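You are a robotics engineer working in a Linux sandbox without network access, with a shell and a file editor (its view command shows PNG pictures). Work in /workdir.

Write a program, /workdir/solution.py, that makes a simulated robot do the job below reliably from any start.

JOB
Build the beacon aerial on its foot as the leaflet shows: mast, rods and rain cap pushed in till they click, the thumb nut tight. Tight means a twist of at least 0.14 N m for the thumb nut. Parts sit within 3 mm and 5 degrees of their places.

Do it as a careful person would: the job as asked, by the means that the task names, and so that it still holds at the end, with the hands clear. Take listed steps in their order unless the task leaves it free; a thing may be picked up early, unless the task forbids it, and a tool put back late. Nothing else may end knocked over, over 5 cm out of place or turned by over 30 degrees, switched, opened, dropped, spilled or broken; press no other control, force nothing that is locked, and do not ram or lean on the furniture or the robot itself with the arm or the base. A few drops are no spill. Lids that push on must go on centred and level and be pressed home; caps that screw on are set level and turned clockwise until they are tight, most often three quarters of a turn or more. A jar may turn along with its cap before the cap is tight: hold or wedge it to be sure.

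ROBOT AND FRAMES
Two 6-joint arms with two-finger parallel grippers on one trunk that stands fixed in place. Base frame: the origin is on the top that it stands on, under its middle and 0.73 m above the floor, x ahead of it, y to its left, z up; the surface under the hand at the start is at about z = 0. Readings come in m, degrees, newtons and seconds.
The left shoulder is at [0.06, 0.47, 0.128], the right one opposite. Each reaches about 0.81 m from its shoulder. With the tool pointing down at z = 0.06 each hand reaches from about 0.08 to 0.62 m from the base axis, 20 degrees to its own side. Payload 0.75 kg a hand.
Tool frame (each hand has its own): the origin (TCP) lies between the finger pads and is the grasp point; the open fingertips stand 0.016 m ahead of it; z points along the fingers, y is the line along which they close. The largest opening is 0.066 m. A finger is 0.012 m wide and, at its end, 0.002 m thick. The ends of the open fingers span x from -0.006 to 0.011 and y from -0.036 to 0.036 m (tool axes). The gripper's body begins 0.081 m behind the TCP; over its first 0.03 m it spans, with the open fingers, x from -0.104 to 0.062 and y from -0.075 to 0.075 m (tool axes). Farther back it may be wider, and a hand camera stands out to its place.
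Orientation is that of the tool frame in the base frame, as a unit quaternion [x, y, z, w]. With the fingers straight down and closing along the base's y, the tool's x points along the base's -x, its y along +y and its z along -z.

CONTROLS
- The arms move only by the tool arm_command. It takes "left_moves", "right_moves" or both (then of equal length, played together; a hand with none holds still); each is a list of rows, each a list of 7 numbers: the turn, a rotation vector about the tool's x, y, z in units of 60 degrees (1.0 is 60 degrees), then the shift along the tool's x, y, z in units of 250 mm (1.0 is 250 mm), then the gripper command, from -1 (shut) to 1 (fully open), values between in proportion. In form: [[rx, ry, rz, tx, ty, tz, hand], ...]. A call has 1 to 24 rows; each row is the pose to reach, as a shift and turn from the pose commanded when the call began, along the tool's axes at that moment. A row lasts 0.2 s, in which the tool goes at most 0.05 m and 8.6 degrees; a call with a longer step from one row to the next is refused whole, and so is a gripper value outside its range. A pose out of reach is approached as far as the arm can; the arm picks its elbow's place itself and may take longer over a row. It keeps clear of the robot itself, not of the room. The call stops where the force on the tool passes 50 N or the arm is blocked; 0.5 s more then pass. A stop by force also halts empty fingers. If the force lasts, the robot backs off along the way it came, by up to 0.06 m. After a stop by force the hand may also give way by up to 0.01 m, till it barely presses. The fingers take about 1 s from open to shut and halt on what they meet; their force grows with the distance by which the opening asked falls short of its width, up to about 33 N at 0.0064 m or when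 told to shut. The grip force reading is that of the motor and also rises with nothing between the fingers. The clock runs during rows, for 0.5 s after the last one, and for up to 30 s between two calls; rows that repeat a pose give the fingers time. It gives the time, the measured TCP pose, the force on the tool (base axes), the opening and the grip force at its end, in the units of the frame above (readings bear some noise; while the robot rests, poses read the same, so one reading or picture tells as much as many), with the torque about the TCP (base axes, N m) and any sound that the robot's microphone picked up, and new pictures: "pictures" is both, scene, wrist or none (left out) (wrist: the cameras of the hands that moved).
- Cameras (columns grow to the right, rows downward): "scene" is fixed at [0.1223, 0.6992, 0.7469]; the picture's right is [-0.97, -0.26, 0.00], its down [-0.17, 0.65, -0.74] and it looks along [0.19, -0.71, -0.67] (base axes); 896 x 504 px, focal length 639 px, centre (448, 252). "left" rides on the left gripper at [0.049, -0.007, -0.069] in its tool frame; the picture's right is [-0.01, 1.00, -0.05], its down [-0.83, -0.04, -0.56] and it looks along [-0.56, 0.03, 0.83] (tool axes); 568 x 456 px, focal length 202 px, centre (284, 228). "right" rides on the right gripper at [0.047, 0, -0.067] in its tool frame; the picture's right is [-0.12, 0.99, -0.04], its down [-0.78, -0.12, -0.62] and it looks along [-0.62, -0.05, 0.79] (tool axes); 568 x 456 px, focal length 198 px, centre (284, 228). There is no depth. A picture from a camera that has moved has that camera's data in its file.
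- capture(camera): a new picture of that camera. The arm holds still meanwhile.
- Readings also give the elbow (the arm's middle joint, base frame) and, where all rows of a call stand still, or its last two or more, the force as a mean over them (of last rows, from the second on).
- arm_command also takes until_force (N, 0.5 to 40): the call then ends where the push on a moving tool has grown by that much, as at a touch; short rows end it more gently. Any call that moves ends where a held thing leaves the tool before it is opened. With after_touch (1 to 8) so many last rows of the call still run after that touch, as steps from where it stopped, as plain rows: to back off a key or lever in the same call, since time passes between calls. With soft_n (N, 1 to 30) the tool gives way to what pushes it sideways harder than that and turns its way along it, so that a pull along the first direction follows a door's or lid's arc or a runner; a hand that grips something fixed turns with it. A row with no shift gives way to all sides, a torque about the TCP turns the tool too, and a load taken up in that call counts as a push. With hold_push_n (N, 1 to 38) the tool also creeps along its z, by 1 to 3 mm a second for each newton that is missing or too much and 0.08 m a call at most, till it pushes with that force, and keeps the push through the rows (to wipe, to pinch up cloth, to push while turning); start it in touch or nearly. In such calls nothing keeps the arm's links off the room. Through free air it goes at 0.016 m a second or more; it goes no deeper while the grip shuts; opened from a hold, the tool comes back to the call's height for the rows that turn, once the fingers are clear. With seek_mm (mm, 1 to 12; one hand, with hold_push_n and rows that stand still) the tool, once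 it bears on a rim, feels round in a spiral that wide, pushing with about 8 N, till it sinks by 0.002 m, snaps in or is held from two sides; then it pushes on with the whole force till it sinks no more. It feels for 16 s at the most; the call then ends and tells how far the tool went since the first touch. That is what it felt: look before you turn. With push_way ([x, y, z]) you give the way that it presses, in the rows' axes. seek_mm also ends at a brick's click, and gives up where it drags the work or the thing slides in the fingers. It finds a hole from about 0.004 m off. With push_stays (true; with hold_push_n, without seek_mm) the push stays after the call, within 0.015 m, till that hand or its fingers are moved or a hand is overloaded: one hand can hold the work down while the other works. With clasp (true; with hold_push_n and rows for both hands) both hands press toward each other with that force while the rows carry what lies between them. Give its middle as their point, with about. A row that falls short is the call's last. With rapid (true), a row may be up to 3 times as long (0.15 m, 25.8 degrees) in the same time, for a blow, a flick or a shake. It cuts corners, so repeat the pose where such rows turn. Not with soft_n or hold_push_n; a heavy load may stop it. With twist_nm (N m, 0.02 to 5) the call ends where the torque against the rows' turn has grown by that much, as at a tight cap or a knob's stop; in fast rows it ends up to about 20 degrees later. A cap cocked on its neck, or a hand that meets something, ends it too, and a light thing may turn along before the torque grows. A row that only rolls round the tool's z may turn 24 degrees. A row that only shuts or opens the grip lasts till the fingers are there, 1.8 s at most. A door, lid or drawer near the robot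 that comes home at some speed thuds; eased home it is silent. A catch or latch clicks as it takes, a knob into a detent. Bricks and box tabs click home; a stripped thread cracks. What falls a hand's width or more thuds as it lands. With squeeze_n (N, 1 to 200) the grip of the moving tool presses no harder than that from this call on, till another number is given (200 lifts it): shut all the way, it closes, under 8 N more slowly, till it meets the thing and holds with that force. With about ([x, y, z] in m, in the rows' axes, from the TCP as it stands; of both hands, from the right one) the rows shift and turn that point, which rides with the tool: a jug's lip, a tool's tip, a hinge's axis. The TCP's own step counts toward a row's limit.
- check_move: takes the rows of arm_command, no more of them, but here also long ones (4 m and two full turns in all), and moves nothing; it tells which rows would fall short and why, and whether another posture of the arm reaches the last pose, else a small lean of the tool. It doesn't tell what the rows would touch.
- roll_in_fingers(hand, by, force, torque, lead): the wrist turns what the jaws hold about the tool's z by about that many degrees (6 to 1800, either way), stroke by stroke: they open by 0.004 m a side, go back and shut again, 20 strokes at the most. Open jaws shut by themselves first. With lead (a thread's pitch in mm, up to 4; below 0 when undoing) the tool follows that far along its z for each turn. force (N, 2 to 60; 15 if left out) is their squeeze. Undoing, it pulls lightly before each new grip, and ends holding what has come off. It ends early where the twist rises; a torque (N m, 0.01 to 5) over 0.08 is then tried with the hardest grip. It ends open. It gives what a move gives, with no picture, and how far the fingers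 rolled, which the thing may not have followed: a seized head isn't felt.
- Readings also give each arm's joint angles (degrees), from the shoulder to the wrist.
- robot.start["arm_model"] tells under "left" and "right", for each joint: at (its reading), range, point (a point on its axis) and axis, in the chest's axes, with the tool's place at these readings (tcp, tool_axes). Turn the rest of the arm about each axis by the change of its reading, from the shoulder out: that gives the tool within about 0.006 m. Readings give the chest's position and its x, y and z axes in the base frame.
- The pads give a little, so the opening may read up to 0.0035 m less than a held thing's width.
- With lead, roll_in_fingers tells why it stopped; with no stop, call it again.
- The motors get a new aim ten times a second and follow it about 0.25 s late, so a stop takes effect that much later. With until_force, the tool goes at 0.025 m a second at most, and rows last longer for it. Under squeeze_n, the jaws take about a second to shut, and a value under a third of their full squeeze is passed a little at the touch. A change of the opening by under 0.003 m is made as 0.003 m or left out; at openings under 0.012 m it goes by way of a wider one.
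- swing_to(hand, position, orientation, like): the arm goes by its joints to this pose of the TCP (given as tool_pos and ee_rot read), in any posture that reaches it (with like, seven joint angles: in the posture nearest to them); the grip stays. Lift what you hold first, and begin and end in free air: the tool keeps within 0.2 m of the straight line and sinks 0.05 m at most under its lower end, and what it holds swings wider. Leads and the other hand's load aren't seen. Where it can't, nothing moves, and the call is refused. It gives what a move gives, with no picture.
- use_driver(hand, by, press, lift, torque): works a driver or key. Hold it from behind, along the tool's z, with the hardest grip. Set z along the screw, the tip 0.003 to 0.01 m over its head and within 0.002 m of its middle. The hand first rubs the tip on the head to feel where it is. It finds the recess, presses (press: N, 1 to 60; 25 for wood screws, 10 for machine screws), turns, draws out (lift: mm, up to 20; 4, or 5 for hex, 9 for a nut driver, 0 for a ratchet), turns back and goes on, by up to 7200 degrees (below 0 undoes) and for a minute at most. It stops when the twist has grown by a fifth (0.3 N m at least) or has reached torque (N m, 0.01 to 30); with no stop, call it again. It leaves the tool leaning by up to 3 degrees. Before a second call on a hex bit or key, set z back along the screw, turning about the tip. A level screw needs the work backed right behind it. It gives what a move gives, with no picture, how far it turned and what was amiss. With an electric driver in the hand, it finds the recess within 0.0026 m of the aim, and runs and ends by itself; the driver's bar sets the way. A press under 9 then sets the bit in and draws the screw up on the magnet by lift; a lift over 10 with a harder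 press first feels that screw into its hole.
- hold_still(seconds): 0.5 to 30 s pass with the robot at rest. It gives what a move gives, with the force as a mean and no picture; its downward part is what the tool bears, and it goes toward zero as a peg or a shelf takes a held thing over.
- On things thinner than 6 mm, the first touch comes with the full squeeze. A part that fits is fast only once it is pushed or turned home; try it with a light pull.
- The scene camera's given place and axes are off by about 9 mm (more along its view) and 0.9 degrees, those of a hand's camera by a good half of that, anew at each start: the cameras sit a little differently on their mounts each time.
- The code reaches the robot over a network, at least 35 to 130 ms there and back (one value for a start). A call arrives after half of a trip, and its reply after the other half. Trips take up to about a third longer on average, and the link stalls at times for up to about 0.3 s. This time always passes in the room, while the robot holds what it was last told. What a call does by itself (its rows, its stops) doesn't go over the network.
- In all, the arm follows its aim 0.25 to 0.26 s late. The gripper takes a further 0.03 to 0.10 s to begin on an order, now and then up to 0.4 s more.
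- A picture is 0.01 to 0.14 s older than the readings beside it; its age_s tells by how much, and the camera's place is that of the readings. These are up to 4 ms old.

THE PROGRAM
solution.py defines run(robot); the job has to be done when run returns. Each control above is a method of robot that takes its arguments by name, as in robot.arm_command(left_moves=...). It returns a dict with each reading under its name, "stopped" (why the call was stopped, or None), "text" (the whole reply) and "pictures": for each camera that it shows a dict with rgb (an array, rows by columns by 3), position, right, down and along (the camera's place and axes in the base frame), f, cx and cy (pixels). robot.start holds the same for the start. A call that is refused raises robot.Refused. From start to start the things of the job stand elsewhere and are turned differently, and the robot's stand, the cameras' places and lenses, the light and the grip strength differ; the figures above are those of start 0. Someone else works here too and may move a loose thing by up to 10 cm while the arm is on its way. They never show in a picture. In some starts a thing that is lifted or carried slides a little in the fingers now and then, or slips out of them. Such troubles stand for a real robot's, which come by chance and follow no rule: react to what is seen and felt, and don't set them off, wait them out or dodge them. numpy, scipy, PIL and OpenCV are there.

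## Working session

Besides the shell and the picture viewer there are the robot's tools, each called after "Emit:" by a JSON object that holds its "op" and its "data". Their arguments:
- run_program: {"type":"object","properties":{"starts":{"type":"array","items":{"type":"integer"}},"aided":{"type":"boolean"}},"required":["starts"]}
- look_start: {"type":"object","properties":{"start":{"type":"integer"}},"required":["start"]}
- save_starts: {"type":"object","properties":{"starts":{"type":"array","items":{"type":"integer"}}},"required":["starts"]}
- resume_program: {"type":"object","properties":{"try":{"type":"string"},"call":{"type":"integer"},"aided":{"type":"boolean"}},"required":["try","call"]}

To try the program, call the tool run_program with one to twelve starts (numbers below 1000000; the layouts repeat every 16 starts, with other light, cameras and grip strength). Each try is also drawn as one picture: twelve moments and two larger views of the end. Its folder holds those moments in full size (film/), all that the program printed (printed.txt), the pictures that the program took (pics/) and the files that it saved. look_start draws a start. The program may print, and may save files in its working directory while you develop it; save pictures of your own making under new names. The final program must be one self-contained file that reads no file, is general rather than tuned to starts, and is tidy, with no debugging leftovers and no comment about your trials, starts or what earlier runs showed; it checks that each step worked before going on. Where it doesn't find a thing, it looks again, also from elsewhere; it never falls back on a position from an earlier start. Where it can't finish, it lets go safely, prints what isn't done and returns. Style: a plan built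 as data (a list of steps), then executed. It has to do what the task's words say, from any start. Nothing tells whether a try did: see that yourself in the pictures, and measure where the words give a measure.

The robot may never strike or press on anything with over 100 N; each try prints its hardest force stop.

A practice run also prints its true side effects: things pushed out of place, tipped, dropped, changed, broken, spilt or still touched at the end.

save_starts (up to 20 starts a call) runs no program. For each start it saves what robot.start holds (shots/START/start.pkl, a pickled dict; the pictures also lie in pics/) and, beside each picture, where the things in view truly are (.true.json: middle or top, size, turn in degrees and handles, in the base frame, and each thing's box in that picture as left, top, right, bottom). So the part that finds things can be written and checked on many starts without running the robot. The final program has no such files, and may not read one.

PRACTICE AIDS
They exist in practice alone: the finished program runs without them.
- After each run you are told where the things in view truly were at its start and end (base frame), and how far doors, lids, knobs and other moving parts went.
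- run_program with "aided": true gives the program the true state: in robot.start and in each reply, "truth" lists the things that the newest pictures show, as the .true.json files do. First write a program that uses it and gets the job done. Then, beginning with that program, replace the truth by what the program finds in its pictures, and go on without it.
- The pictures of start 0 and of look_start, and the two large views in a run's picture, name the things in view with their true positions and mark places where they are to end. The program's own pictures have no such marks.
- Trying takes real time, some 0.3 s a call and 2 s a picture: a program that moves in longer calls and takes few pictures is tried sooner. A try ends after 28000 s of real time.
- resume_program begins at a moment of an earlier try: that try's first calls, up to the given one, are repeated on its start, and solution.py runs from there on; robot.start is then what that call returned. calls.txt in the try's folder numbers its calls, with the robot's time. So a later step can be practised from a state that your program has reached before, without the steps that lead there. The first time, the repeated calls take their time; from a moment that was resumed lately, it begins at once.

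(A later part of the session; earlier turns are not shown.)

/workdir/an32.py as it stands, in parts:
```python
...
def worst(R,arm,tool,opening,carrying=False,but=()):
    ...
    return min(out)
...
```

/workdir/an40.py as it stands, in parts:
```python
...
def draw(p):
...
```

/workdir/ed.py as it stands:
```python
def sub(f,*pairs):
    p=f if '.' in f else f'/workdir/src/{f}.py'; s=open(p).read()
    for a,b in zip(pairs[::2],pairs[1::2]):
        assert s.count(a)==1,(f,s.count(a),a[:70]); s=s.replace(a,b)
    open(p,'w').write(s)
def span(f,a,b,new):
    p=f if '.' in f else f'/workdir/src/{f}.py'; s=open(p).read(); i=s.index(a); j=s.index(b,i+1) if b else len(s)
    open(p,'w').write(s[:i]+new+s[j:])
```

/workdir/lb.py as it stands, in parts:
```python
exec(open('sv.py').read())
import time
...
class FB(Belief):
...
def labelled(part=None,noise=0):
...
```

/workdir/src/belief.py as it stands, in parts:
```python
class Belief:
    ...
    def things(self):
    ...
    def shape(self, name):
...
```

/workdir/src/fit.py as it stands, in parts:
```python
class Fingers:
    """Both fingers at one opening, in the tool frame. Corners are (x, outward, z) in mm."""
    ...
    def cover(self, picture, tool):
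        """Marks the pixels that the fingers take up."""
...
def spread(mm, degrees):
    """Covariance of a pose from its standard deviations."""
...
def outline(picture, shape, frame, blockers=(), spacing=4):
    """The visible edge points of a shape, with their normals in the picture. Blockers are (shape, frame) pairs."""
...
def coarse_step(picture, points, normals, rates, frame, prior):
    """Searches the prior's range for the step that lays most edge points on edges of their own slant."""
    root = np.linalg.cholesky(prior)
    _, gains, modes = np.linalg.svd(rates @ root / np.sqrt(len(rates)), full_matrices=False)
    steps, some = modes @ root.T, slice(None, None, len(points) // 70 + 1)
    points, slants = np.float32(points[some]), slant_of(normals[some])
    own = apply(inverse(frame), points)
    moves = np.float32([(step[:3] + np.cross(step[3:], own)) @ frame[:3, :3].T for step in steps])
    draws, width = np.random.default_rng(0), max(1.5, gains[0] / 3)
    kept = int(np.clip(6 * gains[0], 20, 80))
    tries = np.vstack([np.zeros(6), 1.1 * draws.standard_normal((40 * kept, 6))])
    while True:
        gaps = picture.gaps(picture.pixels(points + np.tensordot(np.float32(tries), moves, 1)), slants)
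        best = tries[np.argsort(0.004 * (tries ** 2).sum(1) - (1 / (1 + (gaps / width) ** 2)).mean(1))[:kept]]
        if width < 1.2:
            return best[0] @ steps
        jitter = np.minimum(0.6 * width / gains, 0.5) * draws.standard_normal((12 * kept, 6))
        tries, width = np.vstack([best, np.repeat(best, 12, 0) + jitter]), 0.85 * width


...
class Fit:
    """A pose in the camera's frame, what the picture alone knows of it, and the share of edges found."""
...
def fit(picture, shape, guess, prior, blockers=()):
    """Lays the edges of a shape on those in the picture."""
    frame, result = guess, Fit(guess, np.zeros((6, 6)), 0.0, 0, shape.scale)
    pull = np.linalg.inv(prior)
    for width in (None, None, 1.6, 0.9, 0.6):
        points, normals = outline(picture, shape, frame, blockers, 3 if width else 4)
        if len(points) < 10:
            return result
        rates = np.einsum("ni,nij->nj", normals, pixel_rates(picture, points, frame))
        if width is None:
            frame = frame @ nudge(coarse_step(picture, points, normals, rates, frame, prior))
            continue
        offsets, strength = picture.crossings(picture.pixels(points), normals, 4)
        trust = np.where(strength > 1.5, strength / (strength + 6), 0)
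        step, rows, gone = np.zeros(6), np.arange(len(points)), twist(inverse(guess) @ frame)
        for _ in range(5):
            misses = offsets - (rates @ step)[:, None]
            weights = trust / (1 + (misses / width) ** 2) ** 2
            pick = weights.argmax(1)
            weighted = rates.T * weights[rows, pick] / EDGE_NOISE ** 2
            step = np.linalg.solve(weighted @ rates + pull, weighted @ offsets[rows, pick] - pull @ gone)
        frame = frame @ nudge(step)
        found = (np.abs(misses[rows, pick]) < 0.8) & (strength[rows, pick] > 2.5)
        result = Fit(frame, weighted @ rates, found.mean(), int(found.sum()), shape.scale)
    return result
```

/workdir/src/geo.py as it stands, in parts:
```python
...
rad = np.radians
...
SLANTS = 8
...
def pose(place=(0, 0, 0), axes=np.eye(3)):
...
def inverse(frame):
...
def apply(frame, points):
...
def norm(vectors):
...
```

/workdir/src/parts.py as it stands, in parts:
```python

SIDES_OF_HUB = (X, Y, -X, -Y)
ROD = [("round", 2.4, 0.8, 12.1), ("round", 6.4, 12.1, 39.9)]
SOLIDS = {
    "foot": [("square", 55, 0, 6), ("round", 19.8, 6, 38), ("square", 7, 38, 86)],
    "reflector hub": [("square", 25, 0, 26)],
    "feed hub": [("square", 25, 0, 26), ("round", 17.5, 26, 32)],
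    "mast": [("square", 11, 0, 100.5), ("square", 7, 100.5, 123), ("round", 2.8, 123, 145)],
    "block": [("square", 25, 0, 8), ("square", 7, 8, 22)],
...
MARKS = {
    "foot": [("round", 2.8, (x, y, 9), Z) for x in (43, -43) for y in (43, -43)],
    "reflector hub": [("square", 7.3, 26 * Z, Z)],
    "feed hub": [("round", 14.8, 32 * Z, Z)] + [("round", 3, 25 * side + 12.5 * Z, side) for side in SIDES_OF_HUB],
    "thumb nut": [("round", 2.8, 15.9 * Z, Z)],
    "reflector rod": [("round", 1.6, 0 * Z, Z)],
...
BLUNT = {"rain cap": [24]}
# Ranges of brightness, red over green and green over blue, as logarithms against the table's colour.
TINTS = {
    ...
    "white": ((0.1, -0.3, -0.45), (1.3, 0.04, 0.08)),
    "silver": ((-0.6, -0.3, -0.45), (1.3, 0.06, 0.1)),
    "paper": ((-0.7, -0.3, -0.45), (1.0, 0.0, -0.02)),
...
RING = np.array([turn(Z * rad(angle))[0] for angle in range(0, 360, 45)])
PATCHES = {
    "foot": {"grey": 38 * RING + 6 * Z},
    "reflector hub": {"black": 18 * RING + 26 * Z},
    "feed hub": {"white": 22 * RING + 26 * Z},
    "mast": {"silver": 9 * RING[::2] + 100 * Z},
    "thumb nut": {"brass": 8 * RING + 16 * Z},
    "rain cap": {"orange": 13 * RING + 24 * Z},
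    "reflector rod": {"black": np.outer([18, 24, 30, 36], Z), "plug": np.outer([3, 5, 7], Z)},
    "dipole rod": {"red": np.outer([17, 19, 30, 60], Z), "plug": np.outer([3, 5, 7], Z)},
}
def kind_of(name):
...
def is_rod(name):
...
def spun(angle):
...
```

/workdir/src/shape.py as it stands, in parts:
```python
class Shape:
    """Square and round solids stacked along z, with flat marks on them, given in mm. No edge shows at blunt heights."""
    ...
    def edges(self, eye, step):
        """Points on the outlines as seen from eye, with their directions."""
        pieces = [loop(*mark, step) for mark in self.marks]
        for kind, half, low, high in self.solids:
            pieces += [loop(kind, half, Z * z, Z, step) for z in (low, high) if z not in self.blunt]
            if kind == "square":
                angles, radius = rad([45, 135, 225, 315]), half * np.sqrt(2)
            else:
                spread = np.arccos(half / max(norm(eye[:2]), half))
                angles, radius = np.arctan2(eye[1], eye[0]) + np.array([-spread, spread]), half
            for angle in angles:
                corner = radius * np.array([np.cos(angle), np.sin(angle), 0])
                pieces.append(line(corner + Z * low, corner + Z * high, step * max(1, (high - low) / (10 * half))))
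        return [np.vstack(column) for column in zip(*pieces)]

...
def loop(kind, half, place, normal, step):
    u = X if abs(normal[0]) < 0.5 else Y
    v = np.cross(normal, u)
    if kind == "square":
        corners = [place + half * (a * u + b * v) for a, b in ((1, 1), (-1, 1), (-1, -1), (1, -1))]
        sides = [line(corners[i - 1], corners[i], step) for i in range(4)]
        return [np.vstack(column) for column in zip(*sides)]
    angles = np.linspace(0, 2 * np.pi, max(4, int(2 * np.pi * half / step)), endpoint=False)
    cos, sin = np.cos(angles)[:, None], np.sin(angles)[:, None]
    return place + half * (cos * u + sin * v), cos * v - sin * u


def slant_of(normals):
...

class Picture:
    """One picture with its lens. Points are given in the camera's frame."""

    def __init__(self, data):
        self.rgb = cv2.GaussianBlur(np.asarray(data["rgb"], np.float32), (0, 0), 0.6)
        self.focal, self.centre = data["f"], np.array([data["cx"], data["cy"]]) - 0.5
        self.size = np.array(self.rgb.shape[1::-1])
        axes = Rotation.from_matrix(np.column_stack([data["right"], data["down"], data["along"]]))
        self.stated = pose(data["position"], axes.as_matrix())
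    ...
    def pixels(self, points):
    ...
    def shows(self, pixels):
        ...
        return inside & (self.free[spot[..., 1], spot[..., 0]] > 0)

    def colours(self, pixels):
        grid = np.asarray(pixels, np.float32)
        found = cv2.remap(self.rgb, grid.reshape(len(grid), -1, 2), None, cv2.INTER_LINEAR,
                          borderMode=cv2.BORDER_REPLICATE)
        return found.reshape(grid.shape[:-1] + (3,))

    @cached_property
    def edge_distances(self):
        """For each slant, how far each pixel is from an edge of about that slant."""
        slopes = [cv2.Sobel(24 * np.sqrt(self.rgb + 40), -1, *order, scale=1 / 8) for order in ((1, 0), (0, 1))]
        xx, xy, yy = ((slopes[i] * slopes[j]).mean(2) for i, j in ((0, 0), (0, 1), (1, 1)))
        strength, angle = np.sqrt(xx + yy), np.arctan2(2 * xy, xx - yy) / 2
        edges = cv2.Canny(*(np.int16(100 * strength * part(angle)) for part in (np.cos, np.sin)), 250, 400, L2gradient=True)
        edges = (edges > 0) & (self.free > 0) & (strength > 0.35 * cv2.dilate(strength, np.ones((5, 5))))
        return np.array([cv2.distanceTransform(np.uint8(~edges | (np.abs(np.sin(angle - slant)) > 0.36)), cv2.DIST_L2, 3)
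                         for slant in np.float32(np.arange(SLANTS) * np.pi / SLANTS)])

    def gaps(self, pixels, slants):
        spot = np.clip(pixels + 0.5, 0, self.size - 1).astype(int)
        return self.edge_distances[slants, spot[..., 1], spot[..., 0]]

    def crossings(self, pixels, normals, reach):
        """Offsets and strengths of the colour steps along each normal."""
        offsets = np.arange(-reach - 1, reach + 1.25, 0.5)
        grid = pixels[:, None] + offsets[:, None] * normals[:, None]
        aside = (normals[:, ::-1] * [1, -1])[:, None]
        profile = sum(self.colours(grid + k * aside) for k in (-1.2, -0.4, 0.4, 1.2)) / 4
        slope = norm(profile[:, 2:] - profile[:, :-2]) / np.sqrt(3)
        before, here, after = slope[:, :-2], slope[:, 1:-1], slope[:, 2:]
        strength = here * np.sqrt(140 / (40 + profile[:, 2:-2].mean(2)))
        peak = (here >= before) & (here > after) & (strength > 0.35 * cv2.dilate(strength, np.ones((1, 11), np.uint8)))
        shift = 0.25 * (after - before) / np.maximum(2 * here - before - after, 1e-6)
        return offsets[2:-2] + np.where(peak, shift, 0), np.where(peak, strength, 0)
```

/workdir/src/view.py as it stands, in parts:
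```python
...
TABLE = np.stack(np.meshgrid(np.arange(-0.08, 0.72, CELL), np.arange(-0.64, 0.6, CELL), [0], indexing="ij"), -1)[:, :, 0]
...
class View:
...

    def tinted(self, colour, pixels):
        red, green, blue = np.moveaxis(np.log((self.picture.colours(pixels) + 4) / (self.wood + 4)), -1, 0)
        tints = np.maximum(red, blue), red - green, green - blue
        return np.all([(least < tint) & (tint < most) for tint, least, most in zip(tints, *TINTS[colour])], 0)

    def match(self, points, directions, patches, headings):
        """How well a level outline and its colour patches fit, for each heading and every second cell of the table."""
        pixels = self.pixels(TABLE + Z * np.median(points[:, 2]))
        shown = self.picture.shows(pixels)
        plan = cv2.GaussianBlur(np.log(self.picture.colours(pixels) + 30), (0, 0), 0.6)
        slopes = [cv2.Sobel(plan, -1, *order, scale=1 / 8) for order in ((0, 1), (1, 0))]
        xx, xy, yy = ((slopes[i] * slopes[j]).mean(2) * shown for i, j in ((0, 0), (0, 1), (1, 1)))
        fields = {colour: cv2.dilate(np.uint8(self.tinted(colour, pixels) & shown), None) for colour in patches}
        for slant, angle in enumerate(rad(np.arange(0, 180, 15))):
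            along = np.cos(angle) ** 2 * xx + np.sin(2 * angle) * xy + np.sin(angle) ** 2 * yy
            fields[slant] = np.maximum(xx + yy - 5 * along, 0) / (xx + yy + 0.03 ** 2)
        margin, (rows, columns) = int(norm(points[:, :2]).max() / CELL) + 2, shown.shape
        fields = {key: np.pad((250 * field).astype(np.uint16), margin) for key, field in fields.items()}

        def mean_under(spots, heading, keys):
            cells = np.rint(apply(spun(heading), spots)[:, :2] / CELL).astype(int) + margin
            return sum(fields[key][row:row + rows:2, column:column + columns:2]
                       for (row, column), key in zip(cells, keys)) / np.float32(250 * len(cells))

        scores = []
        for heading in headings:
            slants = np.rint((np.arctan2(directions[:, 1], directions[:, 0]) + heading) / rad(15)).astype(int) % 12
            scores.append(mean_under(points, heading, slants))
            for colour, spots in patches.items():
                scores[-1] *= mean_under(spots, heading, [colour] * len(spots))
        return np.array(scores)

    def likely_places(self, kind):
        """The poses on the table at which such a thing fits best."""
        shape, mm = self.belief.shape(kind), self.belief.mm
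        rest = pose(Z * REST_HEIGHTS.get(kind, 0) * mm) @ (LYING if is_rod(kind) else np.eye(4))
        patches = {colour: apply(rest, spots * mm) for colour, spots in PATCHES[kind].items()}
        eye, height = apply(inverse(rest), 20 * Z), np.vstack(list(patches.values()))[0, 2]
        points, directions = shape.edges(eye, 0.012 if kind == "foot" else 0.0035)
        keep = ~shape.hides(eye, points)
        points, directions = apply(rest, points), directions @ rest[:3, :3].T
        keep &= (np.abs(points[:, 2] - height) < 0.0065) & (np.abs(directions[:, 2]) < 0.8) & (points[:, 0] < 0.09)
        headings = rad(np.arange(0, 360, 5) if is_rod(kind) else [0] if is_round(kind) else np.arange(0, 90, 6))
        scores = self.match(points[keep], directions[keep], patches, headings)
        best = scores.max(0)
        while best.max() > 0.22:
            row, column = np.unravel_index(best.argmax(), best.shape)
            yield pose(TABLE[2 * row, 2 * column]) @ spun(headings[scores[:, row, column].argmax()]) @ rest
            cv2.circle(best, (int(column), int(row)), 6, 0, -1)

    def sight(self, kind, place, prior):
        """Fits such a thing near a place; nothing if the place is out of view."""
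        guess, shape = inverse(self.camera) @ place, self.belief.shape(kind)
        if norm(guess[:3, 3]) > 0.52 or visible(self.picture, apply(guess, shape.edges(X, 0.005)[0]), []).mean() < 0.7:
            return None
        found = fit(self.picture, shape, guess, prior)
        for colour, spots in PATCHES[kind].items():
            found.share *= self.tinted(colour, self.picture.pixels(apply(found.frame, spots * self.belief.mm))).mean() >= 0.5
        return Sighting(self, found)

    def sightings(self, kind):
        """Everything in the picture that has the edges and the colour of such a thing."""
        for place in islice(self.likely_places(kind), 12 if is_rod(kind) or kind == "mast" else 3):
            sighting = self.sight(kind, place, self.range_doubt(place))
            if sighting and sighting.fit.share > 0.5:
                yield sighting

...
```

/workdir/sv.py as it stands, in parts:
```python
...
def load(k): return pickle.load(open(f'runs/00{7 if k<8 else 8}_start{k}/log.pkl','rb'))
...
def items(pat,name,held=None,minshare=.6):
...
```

View /workdir/v/a.png

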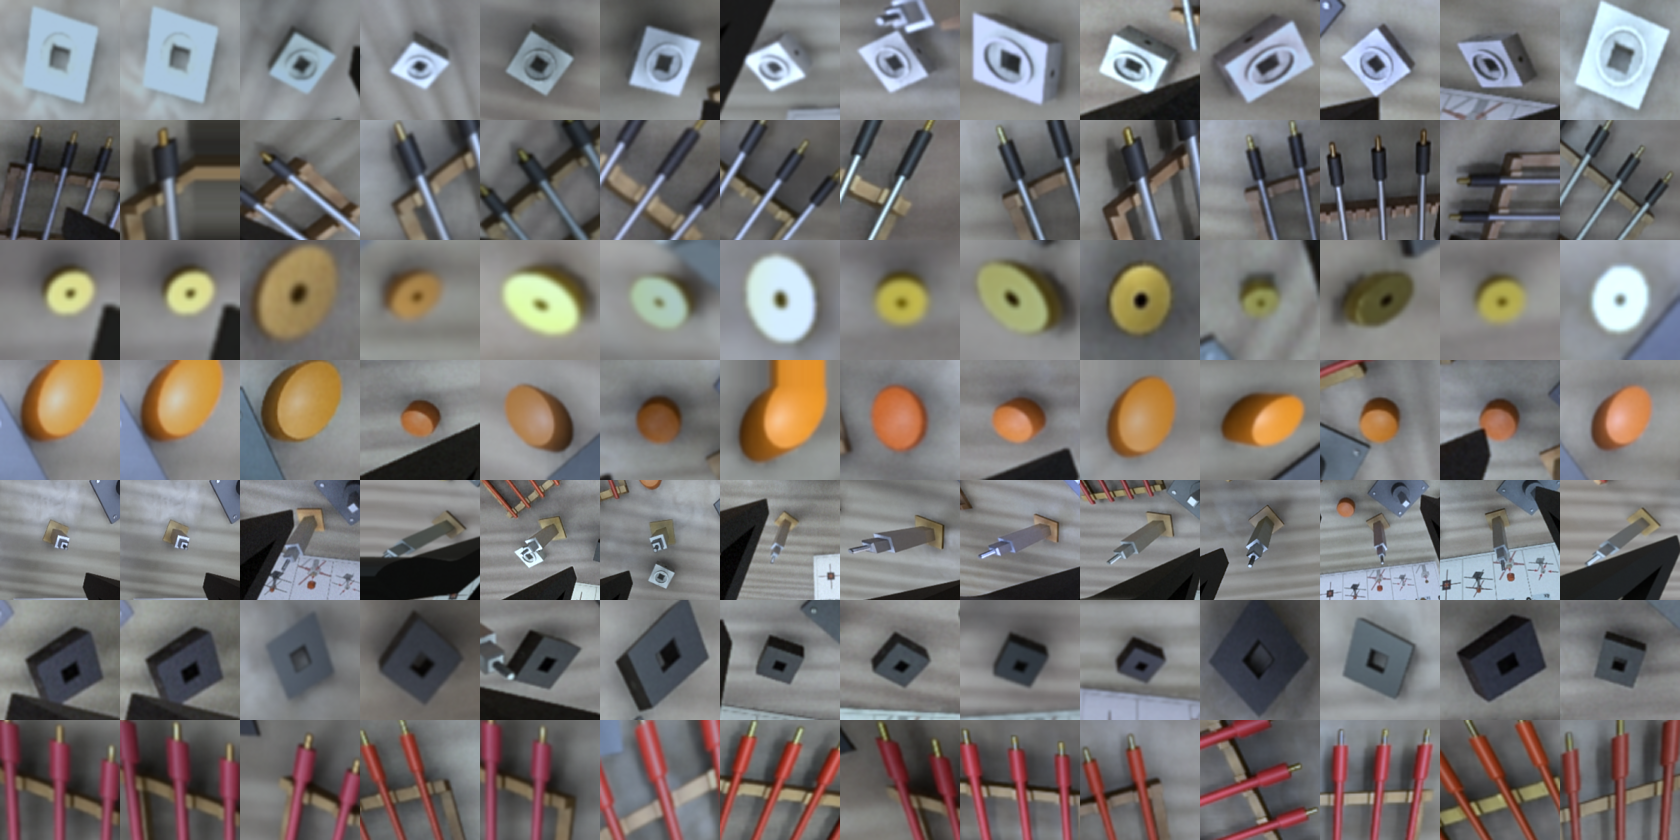

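```bash
cd /workdir && cat > an46.py <<'E'
exec(open('lb.py').read())
from multiprocessing import Pool
KINDS=sys.argv[1].split(',') if len(sys.argv)>1 else list(PATCHES)
def work(part):
    cv2.setNumThreads(1); out=[]
    for v in labelled((part,2),1):
        for k in KINDS:
            t0=time.time(); ss=list(v.sightings(k)); out.append((k,'t',time.time()-t0,0)); used=set(); key=np.outer([0,.08] if is_rod(k) else [.1,.05] if k=='mast' else [.02,.02],Z)
            def crop(fr,s=None):
                c=v.picture.pixels(apply(fr,key.mean(0))); im=draw(v.picture,[(v.picture.pixels(outline(v.picture,v.belief.shape(k),fr)[0]),(0,0,255))] if s else [],1.7)
                im=cv2.getRectSubPix(im,(140,140),tuple(c*1.7)); cv2.putText(im,'%d/%d %s'%(v.k,v.i,'%.2f'%s if s else 'miss'),(2,12),0,.4,(0,255,255)); return im
            for n,t in v.things.items():
                if kind_of(n)!=k: continue
                e=[norm(v.picture.pixels(apply(s.fit.frame,key))-v.picture.pixels(apply(t['frame'],key))).max()*t['frame'][2,3]/v.picture.focal for s in ss]
                hit=[s.fit.share for s,x in zip(ss,e) if x<(.007 if is_rod(k) else .015)]; used|={i for i,x in enumerate(e) if x<.022}
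                if t['vis']>.85 and norm(t['frame'][:3,3])<.45: out.append((k,'true',max(hit,default=0),None if hit else crop(t['frame'])))
            out+=[(k,'false',s.fit.share,crop(s.fit.frame,s.fit.share)) for i,s in enumerate(ss) if i not in used]
    return out
R=sum(Pool(2).map(work,[0,1]),[]); rows=[]
for k in KINDS:
    g=lambda w:[r for r in R if r[0]==k and r[1]==w]; tr=np.array([r[2] for r in g('true')]); fa=np.array([r[2] for r in g('false')]+[0])
    print('%-14s n %3d recall>.5/.6/.7 %.2f %.2f %.2f  false>.5/.6/.7/.8 %3d %3d %3d %3d  %.2fs'%(k,len(tr),*[(tr>x).mean() for x in(.5,.6,.7)],*[(fa>x).sum() for x in(.5,.6,.7,.8)],np.mean([r[2] for r in g('t')])))
    z=[np.zeros((140,140,3),np.uint8)]*6; m=[r[3] for r in g('true') if r[3] is not None]; rows.append(np.hstack((m[::len(m)//6 or 1]+z)[:6]+([r[3] for r in sorted(g('false'),key=lambda r:-r[2])]+z)[:6]))
cv2.imwrite('v/a.png',np.vstack(rows))
E
time python3 an46.py
```

```text
foot           n 161 recall>.5/.6/.7 1.00 1.00 0.99  false>.5/.6/.7/.8 110  15   0   0  0.23s
reflector hub  n  83 recall>.5/.6/.7 1.00 1.00 1.00  false>.5/.6/.7/.8 300 143  28   2  0.17s
feed hub       n 107 recall>.5/.6/.7 1.00 1.00 0.91  false>.5/.6/.7/.8  37   1   0   0  0.22s
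mast           n  98 recall>.5/.6/.7 0.76 0.73 0.66  false>.5/.6/.7/.8 188  36   1   0  0.29s
thumb nut      n 126 recall>.5/.6/.7 0.94 0.94 0.90  false>.5/.6/.7/.8  83  23   2   0  0.11s
rain cap       n 124 recall>.5/.6/.7 1.00 1.00 1.00  false>.5/.6/.7/.8   8   1   0   0  0.10s
reflector rod  n 388 recall>.5/.6/.7 0.64 0.61 0.40  false>.5/.6/.7/.8 473 137  31   2  0.39s
dipole rod     n 243 recall>.5/.6/.7 0.86 0.84 0.78  false>.5/.6/.7/.8 130  42   4   0  0.37s
real	4m26.635s
user	8m17.825s
sys	0m23.658s
```

```bash
cd /workdir && python3 - <<'E'
from ed import *
span('shape','    @cached_property','    def crossings(self','''    @cached_property
    def edge_gaps(self):
        return edge_gaps(self.rgb, self.free > 0)

    def nearness(self, pixels, slants, width):
        """How well the pixels lie on edges of their slants, from 0 to 1."""
        spot = np.clip(pixels + 0.5, 0, self.size - 1).astype(int)
        return (1 / (1 + (self.edge_gaps[slants, spot[..., 1], spot[..., 0]] / width) ** 2)).mean(-1)

''')
sub('shape','''class Picture:''','''def edge_gaps(rgb, shown):
    """For each slant, how far each pixel is from an edge of about that slant."""
    slopes = [cv2.Sobel(24 * np.sqrt(rgb + 40), -1, *order, scale=1 / 8) for order in ((1, 0), (0, 1))]
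    xx, xy, yy = (np.einsum("ijk,ijk->ij", slopes[i], slopes[j]) / 3 for i, j in ((0, 0), (0, 1), (1, 1)))
    strength, angle = np.sqrt(xx + yy), np.arctan2(2 * xy, xx - yy) / 2
    edges = cv2.Canny(*(np.int16(100 * strength * part(angle)) for part in (np.cos, np.sin)), 250, 400, L2gradient=True)
    edges = (edges > 0) & shown & (strength > 0.35 * cv2.dilate(strength, np.ones((5, 5))))
    return np.array([cv2.distanceTransform(np.uint8(~edges | (np.abs(np.sin(angle - slant)) > 0.36)), cv2.DIST_L2, 3)
                     for slant in np.float32(np.arange(SLANTS) * np.pi / SLANTS)])


class Picture:''')
sub('fit','''        gaps = picture.gaps(picture.pixels(points + np.tensordot(np.float32(tries), moves, 1)), slants)
        best = tries[np.argsort(0.004 * (tries ** 2).sum(1) - (1 / (1 + (gaps / width) ** 2)).mean(1))[:kept]]
''','''        pixels = picture.pixels(points + np.tensordot(np.float32(tries), moves, 1))
        best = tries[np.argsort(0.004 * (tries ** 2).sum(1) - picture.nearness(pixels, slants, width))[:kept]]
''')
span('parts','# Ranges of','RING =','''# Ranges of brightness, red over blue and both over green, as logarithms against the table's colour.
TINTS = {
    "grey": ((-0.9, -0.7, -0.2), (0.6, -0.09, 0.25)),
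    "black": ((-2.8, -0.7, -0.2), (0.05, -0.08, 0.25)),
    "white": ((0.1, -0.7, -0.2), (1.4, -0.03, 0.25)),
    "silver": ((-0.5, -0.7, -0.2), (1.4, -0.05, 0.25)),
    "brass": ((-1.0, -0.3, -1.4), (1.2, 1.4, 0.05)),
    "plug": ((-1.0, -0.06, -1.2), (1.0, 1.2, 0.0)),
    "orange": ((-0.5, 0.3, -2.0), (1.0, 3.0, 0.3)),
    "red": ((-0.9, 0.1, 0.25), (0.9, 2.0, 2.0)),
}
''')
sub('parts','''"reflector rod": {"black": np.outer([18, 24, 30, 36], Z), "plug": np.outer([3, 5, 7], Z)},''','''"reflector rod": {"black": np.outer([17, 23, 29, 35], Z), "plug": np.outer([3, 5, 7], Z),
                      "silver": np.outer([48, 60, 72, 84], Z)},''')
span('view','    def tinted','        margin, (rows','''    def tinted(self, colour, pixels):
        red, green, blue = np.moveaxis(np.log((self.picture.colours(pixels) + 4) / (self.wood + 4)), -1, 0)
        tints = np.maximum(red, blue), red - blue, red + blue - 2 * green
        return np.all([(least < tint) & (tint < most) for tint, least, most in zip(tints, *TINTS[colour])], 0)

    def match(self, points, directions, patches, headings):
        """How well a level outline and its colour patches fit, for each heading and every second cell of the table."""
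        pixels = self.pixels(TABLE + Z * np.median(points[:, 2]))
        shown = self.picture.shows(pixels)
        fields = {colour: cv2.dilate(np.uint8(self.tinted(colour, pixels) & shown), None) for colour in patches}
        fields.update(enumerate(1 / (1 + (edge_gaps(self.picture.colours(pixels), shown) / 1.5) ** 2)))
''')
sub('view','''            slants = np.rint((np.arctan2(directions[:, 1], directions[:, 0]) + heading) / rad(15)).astype(int) % 12
''','''            slants = slant_of(apply(spun(heading), directions) * [1, -1, 0])
''','"paper"','"silver"','cv2.circle(best, (int(column), int(row)), 6, 0, -1)','cv2.circle(best, (int(column), int(row)), 3, 0, -1)','best.max() > 0.22','best.max() > 0.3')
E
rm -f v/a.png; time python3 an46.py
```

```text
foot           n 161 recall>.5/.6/.7 1.00 1.00 1.00  false>.5/.6/.7/.8  23   0   0   0  0.19s
reflector hub  n  83 recall>.5/.6/.7 1.00 1.00 1.00  false>.5/.6/.7/.8  59  16   0   0  0.15s
feed hub       n 107 recall>.5/.6/.7 1.00 1.00 0.92  false>.5/.6/.7/.8  53   5   0   0  0.20s
mast           n  98 recall>.5/.6/.7 0.80 0.76 0.68  false>.5/.6/.7/.8 105  15   3   0  0.26s
thumb nut      n 126 recall>.5/.6/.7 0.98 0.98 0.96  false>.5/.6/.7/.8 204  86  24   2  0.10s
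rain cap       n 124 recall>.5/.6/.7 1.00 1.00 1.00  false>.5/.6/.7/.8   8   2   0   0  0.09s
reflector rod  n 388 recall>.5/.6/.7 0.88 0.84 0.57  false>.5/.6/.7/.8  96  25   2   1  0.40s
dipole rod     n 243 recall>.5/.6/.7 0.87 0.85 0.78  false>.5/.6/.7/.8 156  48   2   0  0.34s
real	4m7.328s
user	7m59.496s
sys	0m1.168s
```

View /workdir/v/a.png

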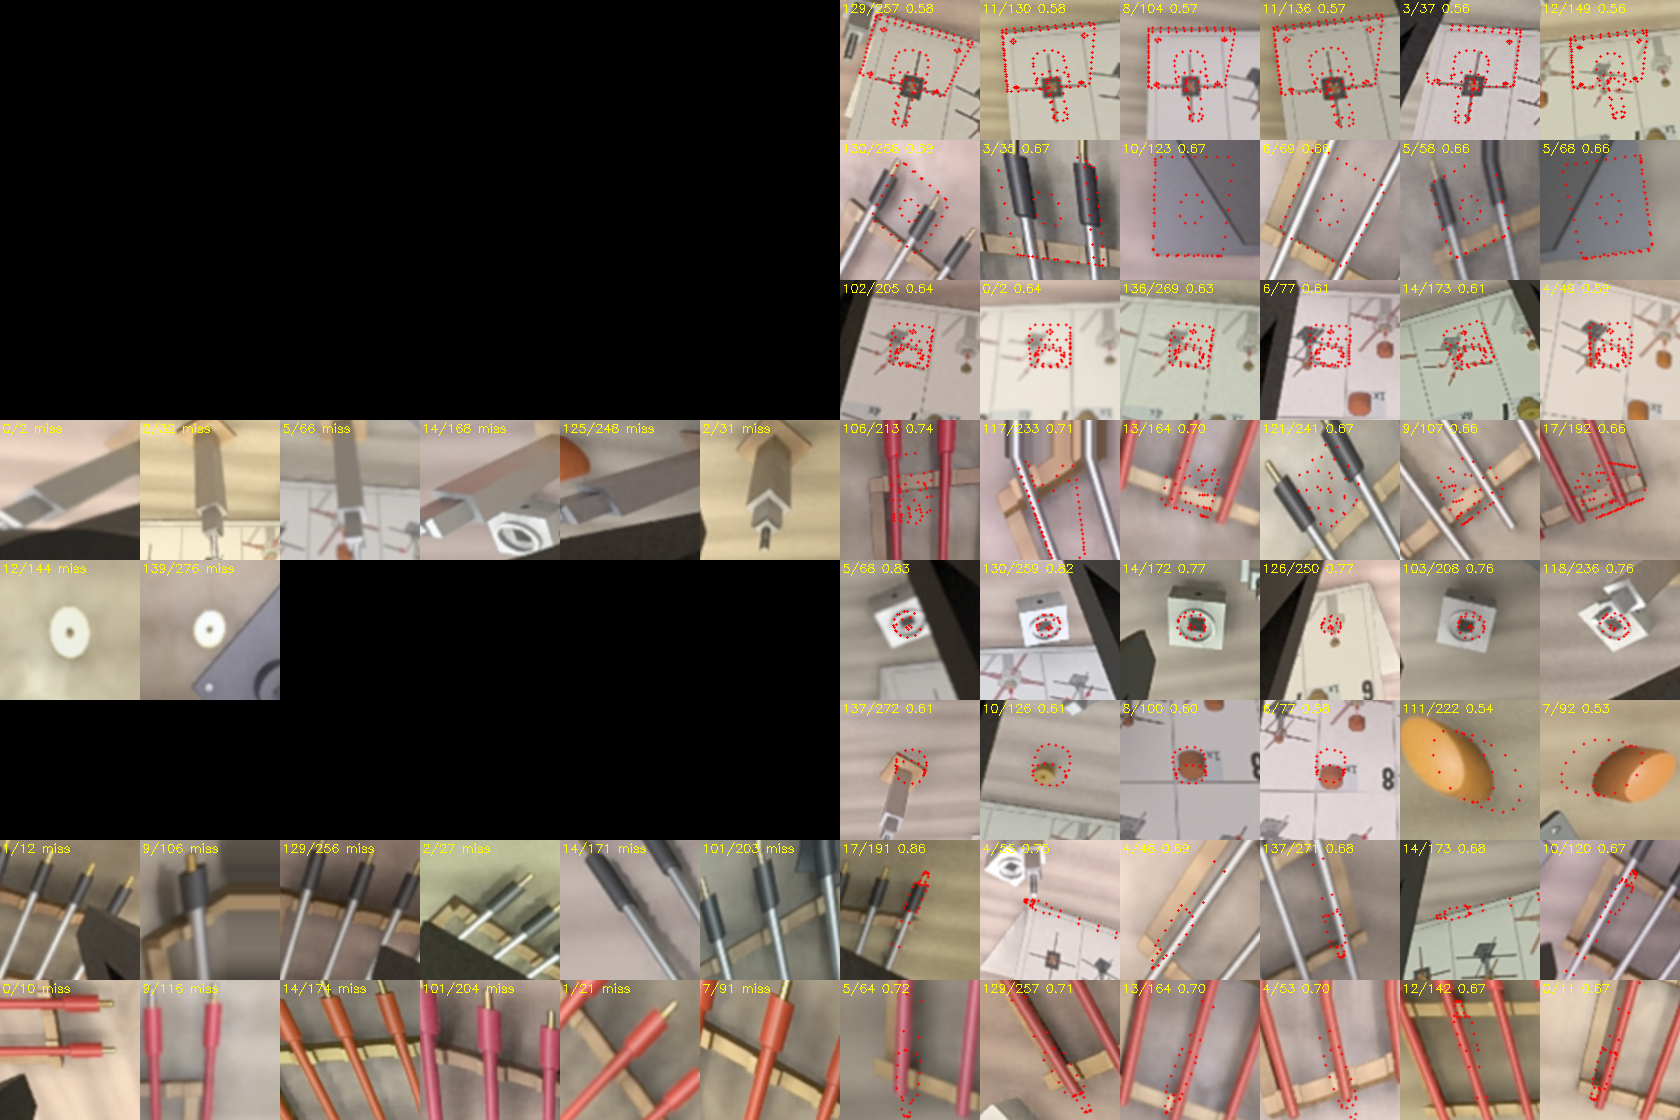

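```bash
cd /workdir && python3 - <<'E'
from ed import *
sub('shape','''    def nearness(self, pixels, slants, width):
        """How well the pixels lie on edges of their slants, from 0 to 1."""
        spot = np.clip(pixels + 0.5, 0, self.size - 1).astype(int)
        return (1 / (1 + (self.edge_gaps[slants, spot[..., 1], spot[..., 0]] / width) ** 2)).mean(-1)
''','''    def nearness(self, pixels, slants, width):
        """How well each pixel lies on an edge of its slant: 1 on it, a half at width from it."""
        spot = np.clip(pixels + 0.5, 0, self.size - 1).astype(int)
        return 1 / (1 + (self.edge_gaps[slants, spot[..., 1], spot[..., 0]] / width) ** 2)
''')
sub('fit','picture.nearness(pixels, slants, width))','picture.nearness(pixels, slants, width).mean(1))',
'''        result = Fit(frame, weighted''','''        found &= picture.nearness(picture.pixels(points), slant_of(normals), 2.1) > 0.5
        result = Fit(frame, weighted''')
sub('parts','"brass": ((-1.0, -0.3, -1.4)','"brass": ((-1.0, 0.02, -1.4)',
'''{"black": np.outer([17, 23, 29, 35], Z), "plug": np.outer([3, 5, 7], Z),
                      "silver": np.outer([48, 60, 72, 84], Z)},''','''{"black": SLEEVE, "plug": np.outer([3, 5, 7], Z), "silver": np.outer([48, 60, 72, 84], Z)},''',
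'{"red": np.outer([17, 19, 30, 60], Z),','{"red": SLEEVE,','PATCHES = {','SLEEVE = np.array(list(product([0], (-3.5, 3.5), (18, 26, 34))))\nPATCHES = {')
sub('view','''        best = scores.max(0)
        while best.max() > 0.3:
            row, column = np.unravel_index(best.argmax(), best.shape)
            yield pose(TABLE[2 * row, 2 * column]) @ spun(headings[scores[:, row, column].argmax()]) @ rest
            cv2.circle(best, (int(column), int(row)), 3, 0, -1)
''','''        best, places = scores.max(0), []
        while best.max() > 0.25 and len(places) < 60:
            row, column = np.unravel_index(best.argmax(), best.shape)
            places.append(pose(TABLE[2 * row, 2 * column]) @ spun(headings[scores[:, row, column].argmax()]) @ rest)
            cv2.circle(best, (int(column), int(row)), 3, 0, -1)
        return sorted(places, key=lambda place: -self.likeness(kind, inverse(self.camera) @ place))

    def colouring(self, kind, frame):
        """The share of a thing's patches that show their colour, for the colour that fits worst."""
        return min(self.tinted(colour, self.picture.pixels(apply(frame, spots * self.belief.mm))).mean()
                   for colour, spots in PATCHES[kind].items())

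    def likeness(self, kind, frame):
        points, normals = outline(self.picture, self.belief.shape(kind), frame)
        nearness = self.picture.nearness(self.picture.pixels(points), slant_of(normals), 2.5)
        return nearness.sum() / (len(points) + 5) + 0.15 * self.colouring(kind, frame)
''','''        for colour, spots in PATCHES[kind].items():
            found.share *= self.tinted(colour, self.picture.pixels(apply(found.frame, spots * self.belief.mm))).mean() >= 0.5
''','''        found.share *= self.colouring(kind, found.frame) > 0.6
''','''islice(self.likely_places(kind), 12 if is_rod(kind) or kind == "mast" else 3):''','''self.likely_places(kind)[:10 if is_rod(kind) else 3]:''')
E
rm -f v/a.png; time python3 an46.py
```

```text
foot           n 161 recall>.5/.6/.7 1.00 1.00 0.99  false>.5/.6/.7/.8   3   0   0   0  0.25s
reflector hub  n  83 recall>.5/.6/.7 1.00 1.00 1.00  false>.5/.6/.7/.8  27  11   0   0  0.18s
feed hub       n 107 recall>.5/.6/.7 0.99 0.98 0.78  false>.5/.6/.7/.8   8   0   0   0  0.25s
mast           n  98 recall>.5/.6/.7 0.91 0.83 0.63  false>.5/.6/.7/.8  18   0   0   0  0.20s
thumb nut      n 126 recall>.5/.6/.7 0.90 0.88 0.85  false>.5/.6/.7/.8  17   4   1   0  0.13s
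rain cap       n 124 recall>.5/.6/.7 1.00 1.00 1.00  false>.5/.6/.7/.8   0   0   0   0  0.10s
reflector rod  n 388 recall>.5/.6/.7 0.76 0.41 0.11  false>.5/.6/.7/.8   2   1   1   0  0.44s
dipole rod     n 243 recall>.5/.6/.7 0.82 0.60 0.30  false>.5/.6/.7/.8  11   0   0   0  0.37s
real	4m31.853s
user	8m44.958s
sys	0m3.633s
```

View /workdir/v/a.png

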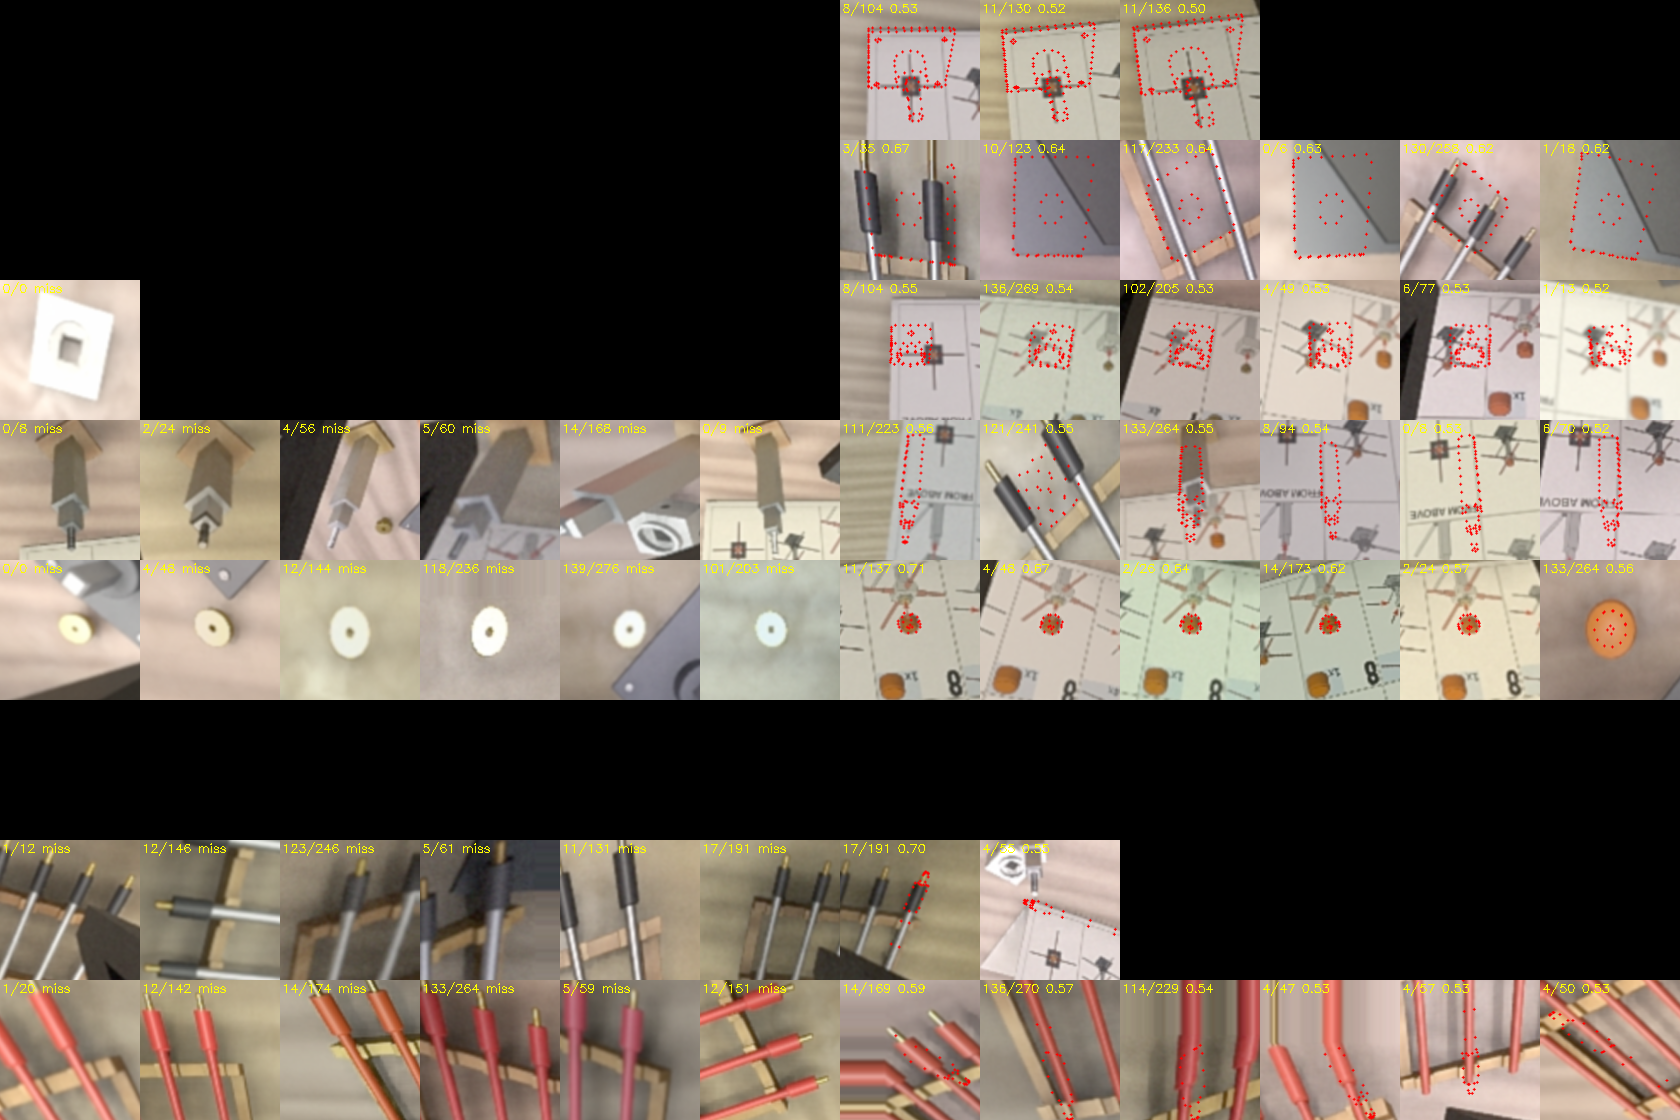

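```bash
cd /workdir && python3 - <<'E'
from ed import *
sub('shape','''        """Points on the outlines as seen from eye, with their directions."""
        pieces = [loop(*mark, step) for mark in self.marks]
        for kind, half, low, high in self.solids:
            pieces += [loop(kind, half, Z * z, Z, step) for z in (low, high) if z not in self.blunt]
''','''        """Points on the outlines as seen from eye, with their directions. Loops too small for the step are left out."""
        rims = [(kind, half, Z * z, Z) for kind, half, *ends in self.solids for z in ends if z not in self.blunt]
        pieces = [loop(*each, step) for each in self.marks + rims if each[1] > 0.75 * step]
        for kind, half, low, high in self.solids:
''','max(4, int(2 * np.pi * half / step))','int(2 * np.pi * half / step)')
sub('parts','''    "feed hub": [("round", 14.8, 32 * Z, Z)] + [("round", 3, 25 * side + 12.5 * Z, side) for side in SIDES_OF_HUB],
''','''    "feed hub": [("square", 7.3, 26 * Z, Z), ("round", 14.8, 32 * Z, Z), *SOCKETS],
''','SIDES_OF_HUB = (X, Y, -X, -Y)\n','SOCKETS = [("round", 3, 25 * side + 12.5 * Z, side) for side in (X, Y, -X, -Y)]\n')
E
cat > an47.py <<'E'
exec(open('sv.py').read())
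R={}
for f in sorted(glob.glob('runs/02[45]_start[0134]/v0*.pkl')):
    r=pickle.load(open(f,'rb')); p=Picture(r['data']); Fingers(r['width']).cover(p,inverse(r['mount']))
    for n,ft in r['fits'].items():
        if ft['share']<.45: continue
        k=kind_of(n); sh=Shape(SOLIDS[k],MARKS.get(k,()),ft['size'],BLUNT.get(k,())); bl=[]
        for so,fr in ft['blockers']: s=Shape([]); s.solids=so; bl.append((s,fr))
        o=fit(p,sh,ft['guess'],spread(1.5,1.5),bl); st='held' if r['holds']==n else 'loose' if (r['camera']@o.frame)[2,3]<.03 and k!='foot' else 'mounted'
        R.setdefault((k,st),[]).append((o.share,o.count,norm((o.frame-ft['frame'])[:3,3])*1e3))
for k,v in sorted(R.items()): v=np.array(v); print(k,len(v),np.percentile(v[:,0],[0,5,25,50]),v[:,1].min(),np.percentile(v[:,2],[50,95]))
E
python3 an47.py; python3 an46.py "reflector rod,dipole rod,thumb nut,feed hub,mast"
```

```text
('dipole rod', 'held') 100 [0.3  0.77 0.83 0.86] 47.0 [0.04 0.56]
('dipole rod', 'loose') 57 [0.71 0.72 0.78 0.84] 75.0 [0.1  1.47]
('dipole rod', 'mounted') 16 [0.8  0.8  0.88 0.91] 41.0 [0.27 0.99]
('feed hub', 'held') 22 [0.7  0.71 0.75 0.82] 199.0 [0.   0.01]
('feed hub', 'loose') 15 [0.56 0.64 0.75 0.81] 177.0 [0.01 0.03]
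('feed hub', 'mounted') 187 [0.64 0.69 0.76 0.79] 75.0 [0.01 0.1 ]
('foot', 'mounted') 42 [0.68 0.69 0.76 0.79] 25.0 [0.02 0.23]
('mast', 'held') 22 [0.61 0.62 0.76 0.8 ] 100.0 [0.32 2.31]
('mast', 'loose') 15 [0.77 0.77 0.82 0.86] 75.0 [0.03 1.  ]
('mast', 'mounted') 24 [0.74 0.79 0.83 0.86] 17.0 [0.1  1.83]
('rain cap', 'held') 24 [0.61 0.68 0.77 0.8 ] 66.0 [0.01 0.04]
('rain cap', 'loose') 18 [0.81 0.82 0.93 0.96] 101.0 [0.01 0.03]
('rain cap', 'mounted') 4 [0.9  0.9  0.92 0.94] 69.0 [0.05 0.1 ]
('reflector hub', 'held') 22 [0.82 0.83 0.85 0.87] 118.0 [0.   0.01]
('reflector hub', 'loose') 12 [0.82 0.83 0.86 0.88] 124.0 [0.01 0.03]
('reflector hub', 'mounted') 84 [0.52 0.71 0.82 0.87] 46.0 [0.01 1.77]
('reflector rod', 'held') 86 [0.56 0.67 0.77 0.81] 50.0 [0.03 0.93]
('reflector rod', 'loose') 57 [0.51 0.59 0.67 0.73] 56.0 [0.13 0.88]
('reflector rod', 'mounted') 16 [0.66 0.69 0.71 0.77] 43.0 [0.32 0.54]
('thumb nut', 'held') 26 [0.74 0.79 0.86 0.94] 43.0 [0.08 0.82]
('thumb nut', 'loose') 18 [0.71 0.76 0.81 0.87] 47.0 [0.28 2.71]
('thumb nut', 'mounted') 8 [0.65 0.67 0.75 0.78] 35.0 [0.52 3.28]
reflector rod  n 388 recall>.5/.6/.7 0.81 0.45 0.12  false>.5/.6/.7/.8   8   2   0   0  0.42s
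dipole rod     n 243 recall>.5/.6/.7 0.88 0.75 0.51  false>.5/.6/.7/.8  12   1   0   0  0.34s
thumb nut      n 126 recall>.5/.6/.7 0.89 0.88 0.79  false>.5/.6/.7/.8  36   9   4   0  0.13s
feed hub       n 107 recall>.5/.6/.7 0.99 0.99 0.80  false>.5/.6/.7/.8   6   0   0   0  0.24s
mast           n  98 recall>.5/.6/.7 0.91 0.86 0.70  false>.5/.6/.7/.8  39   5   0   0  0.19s
```

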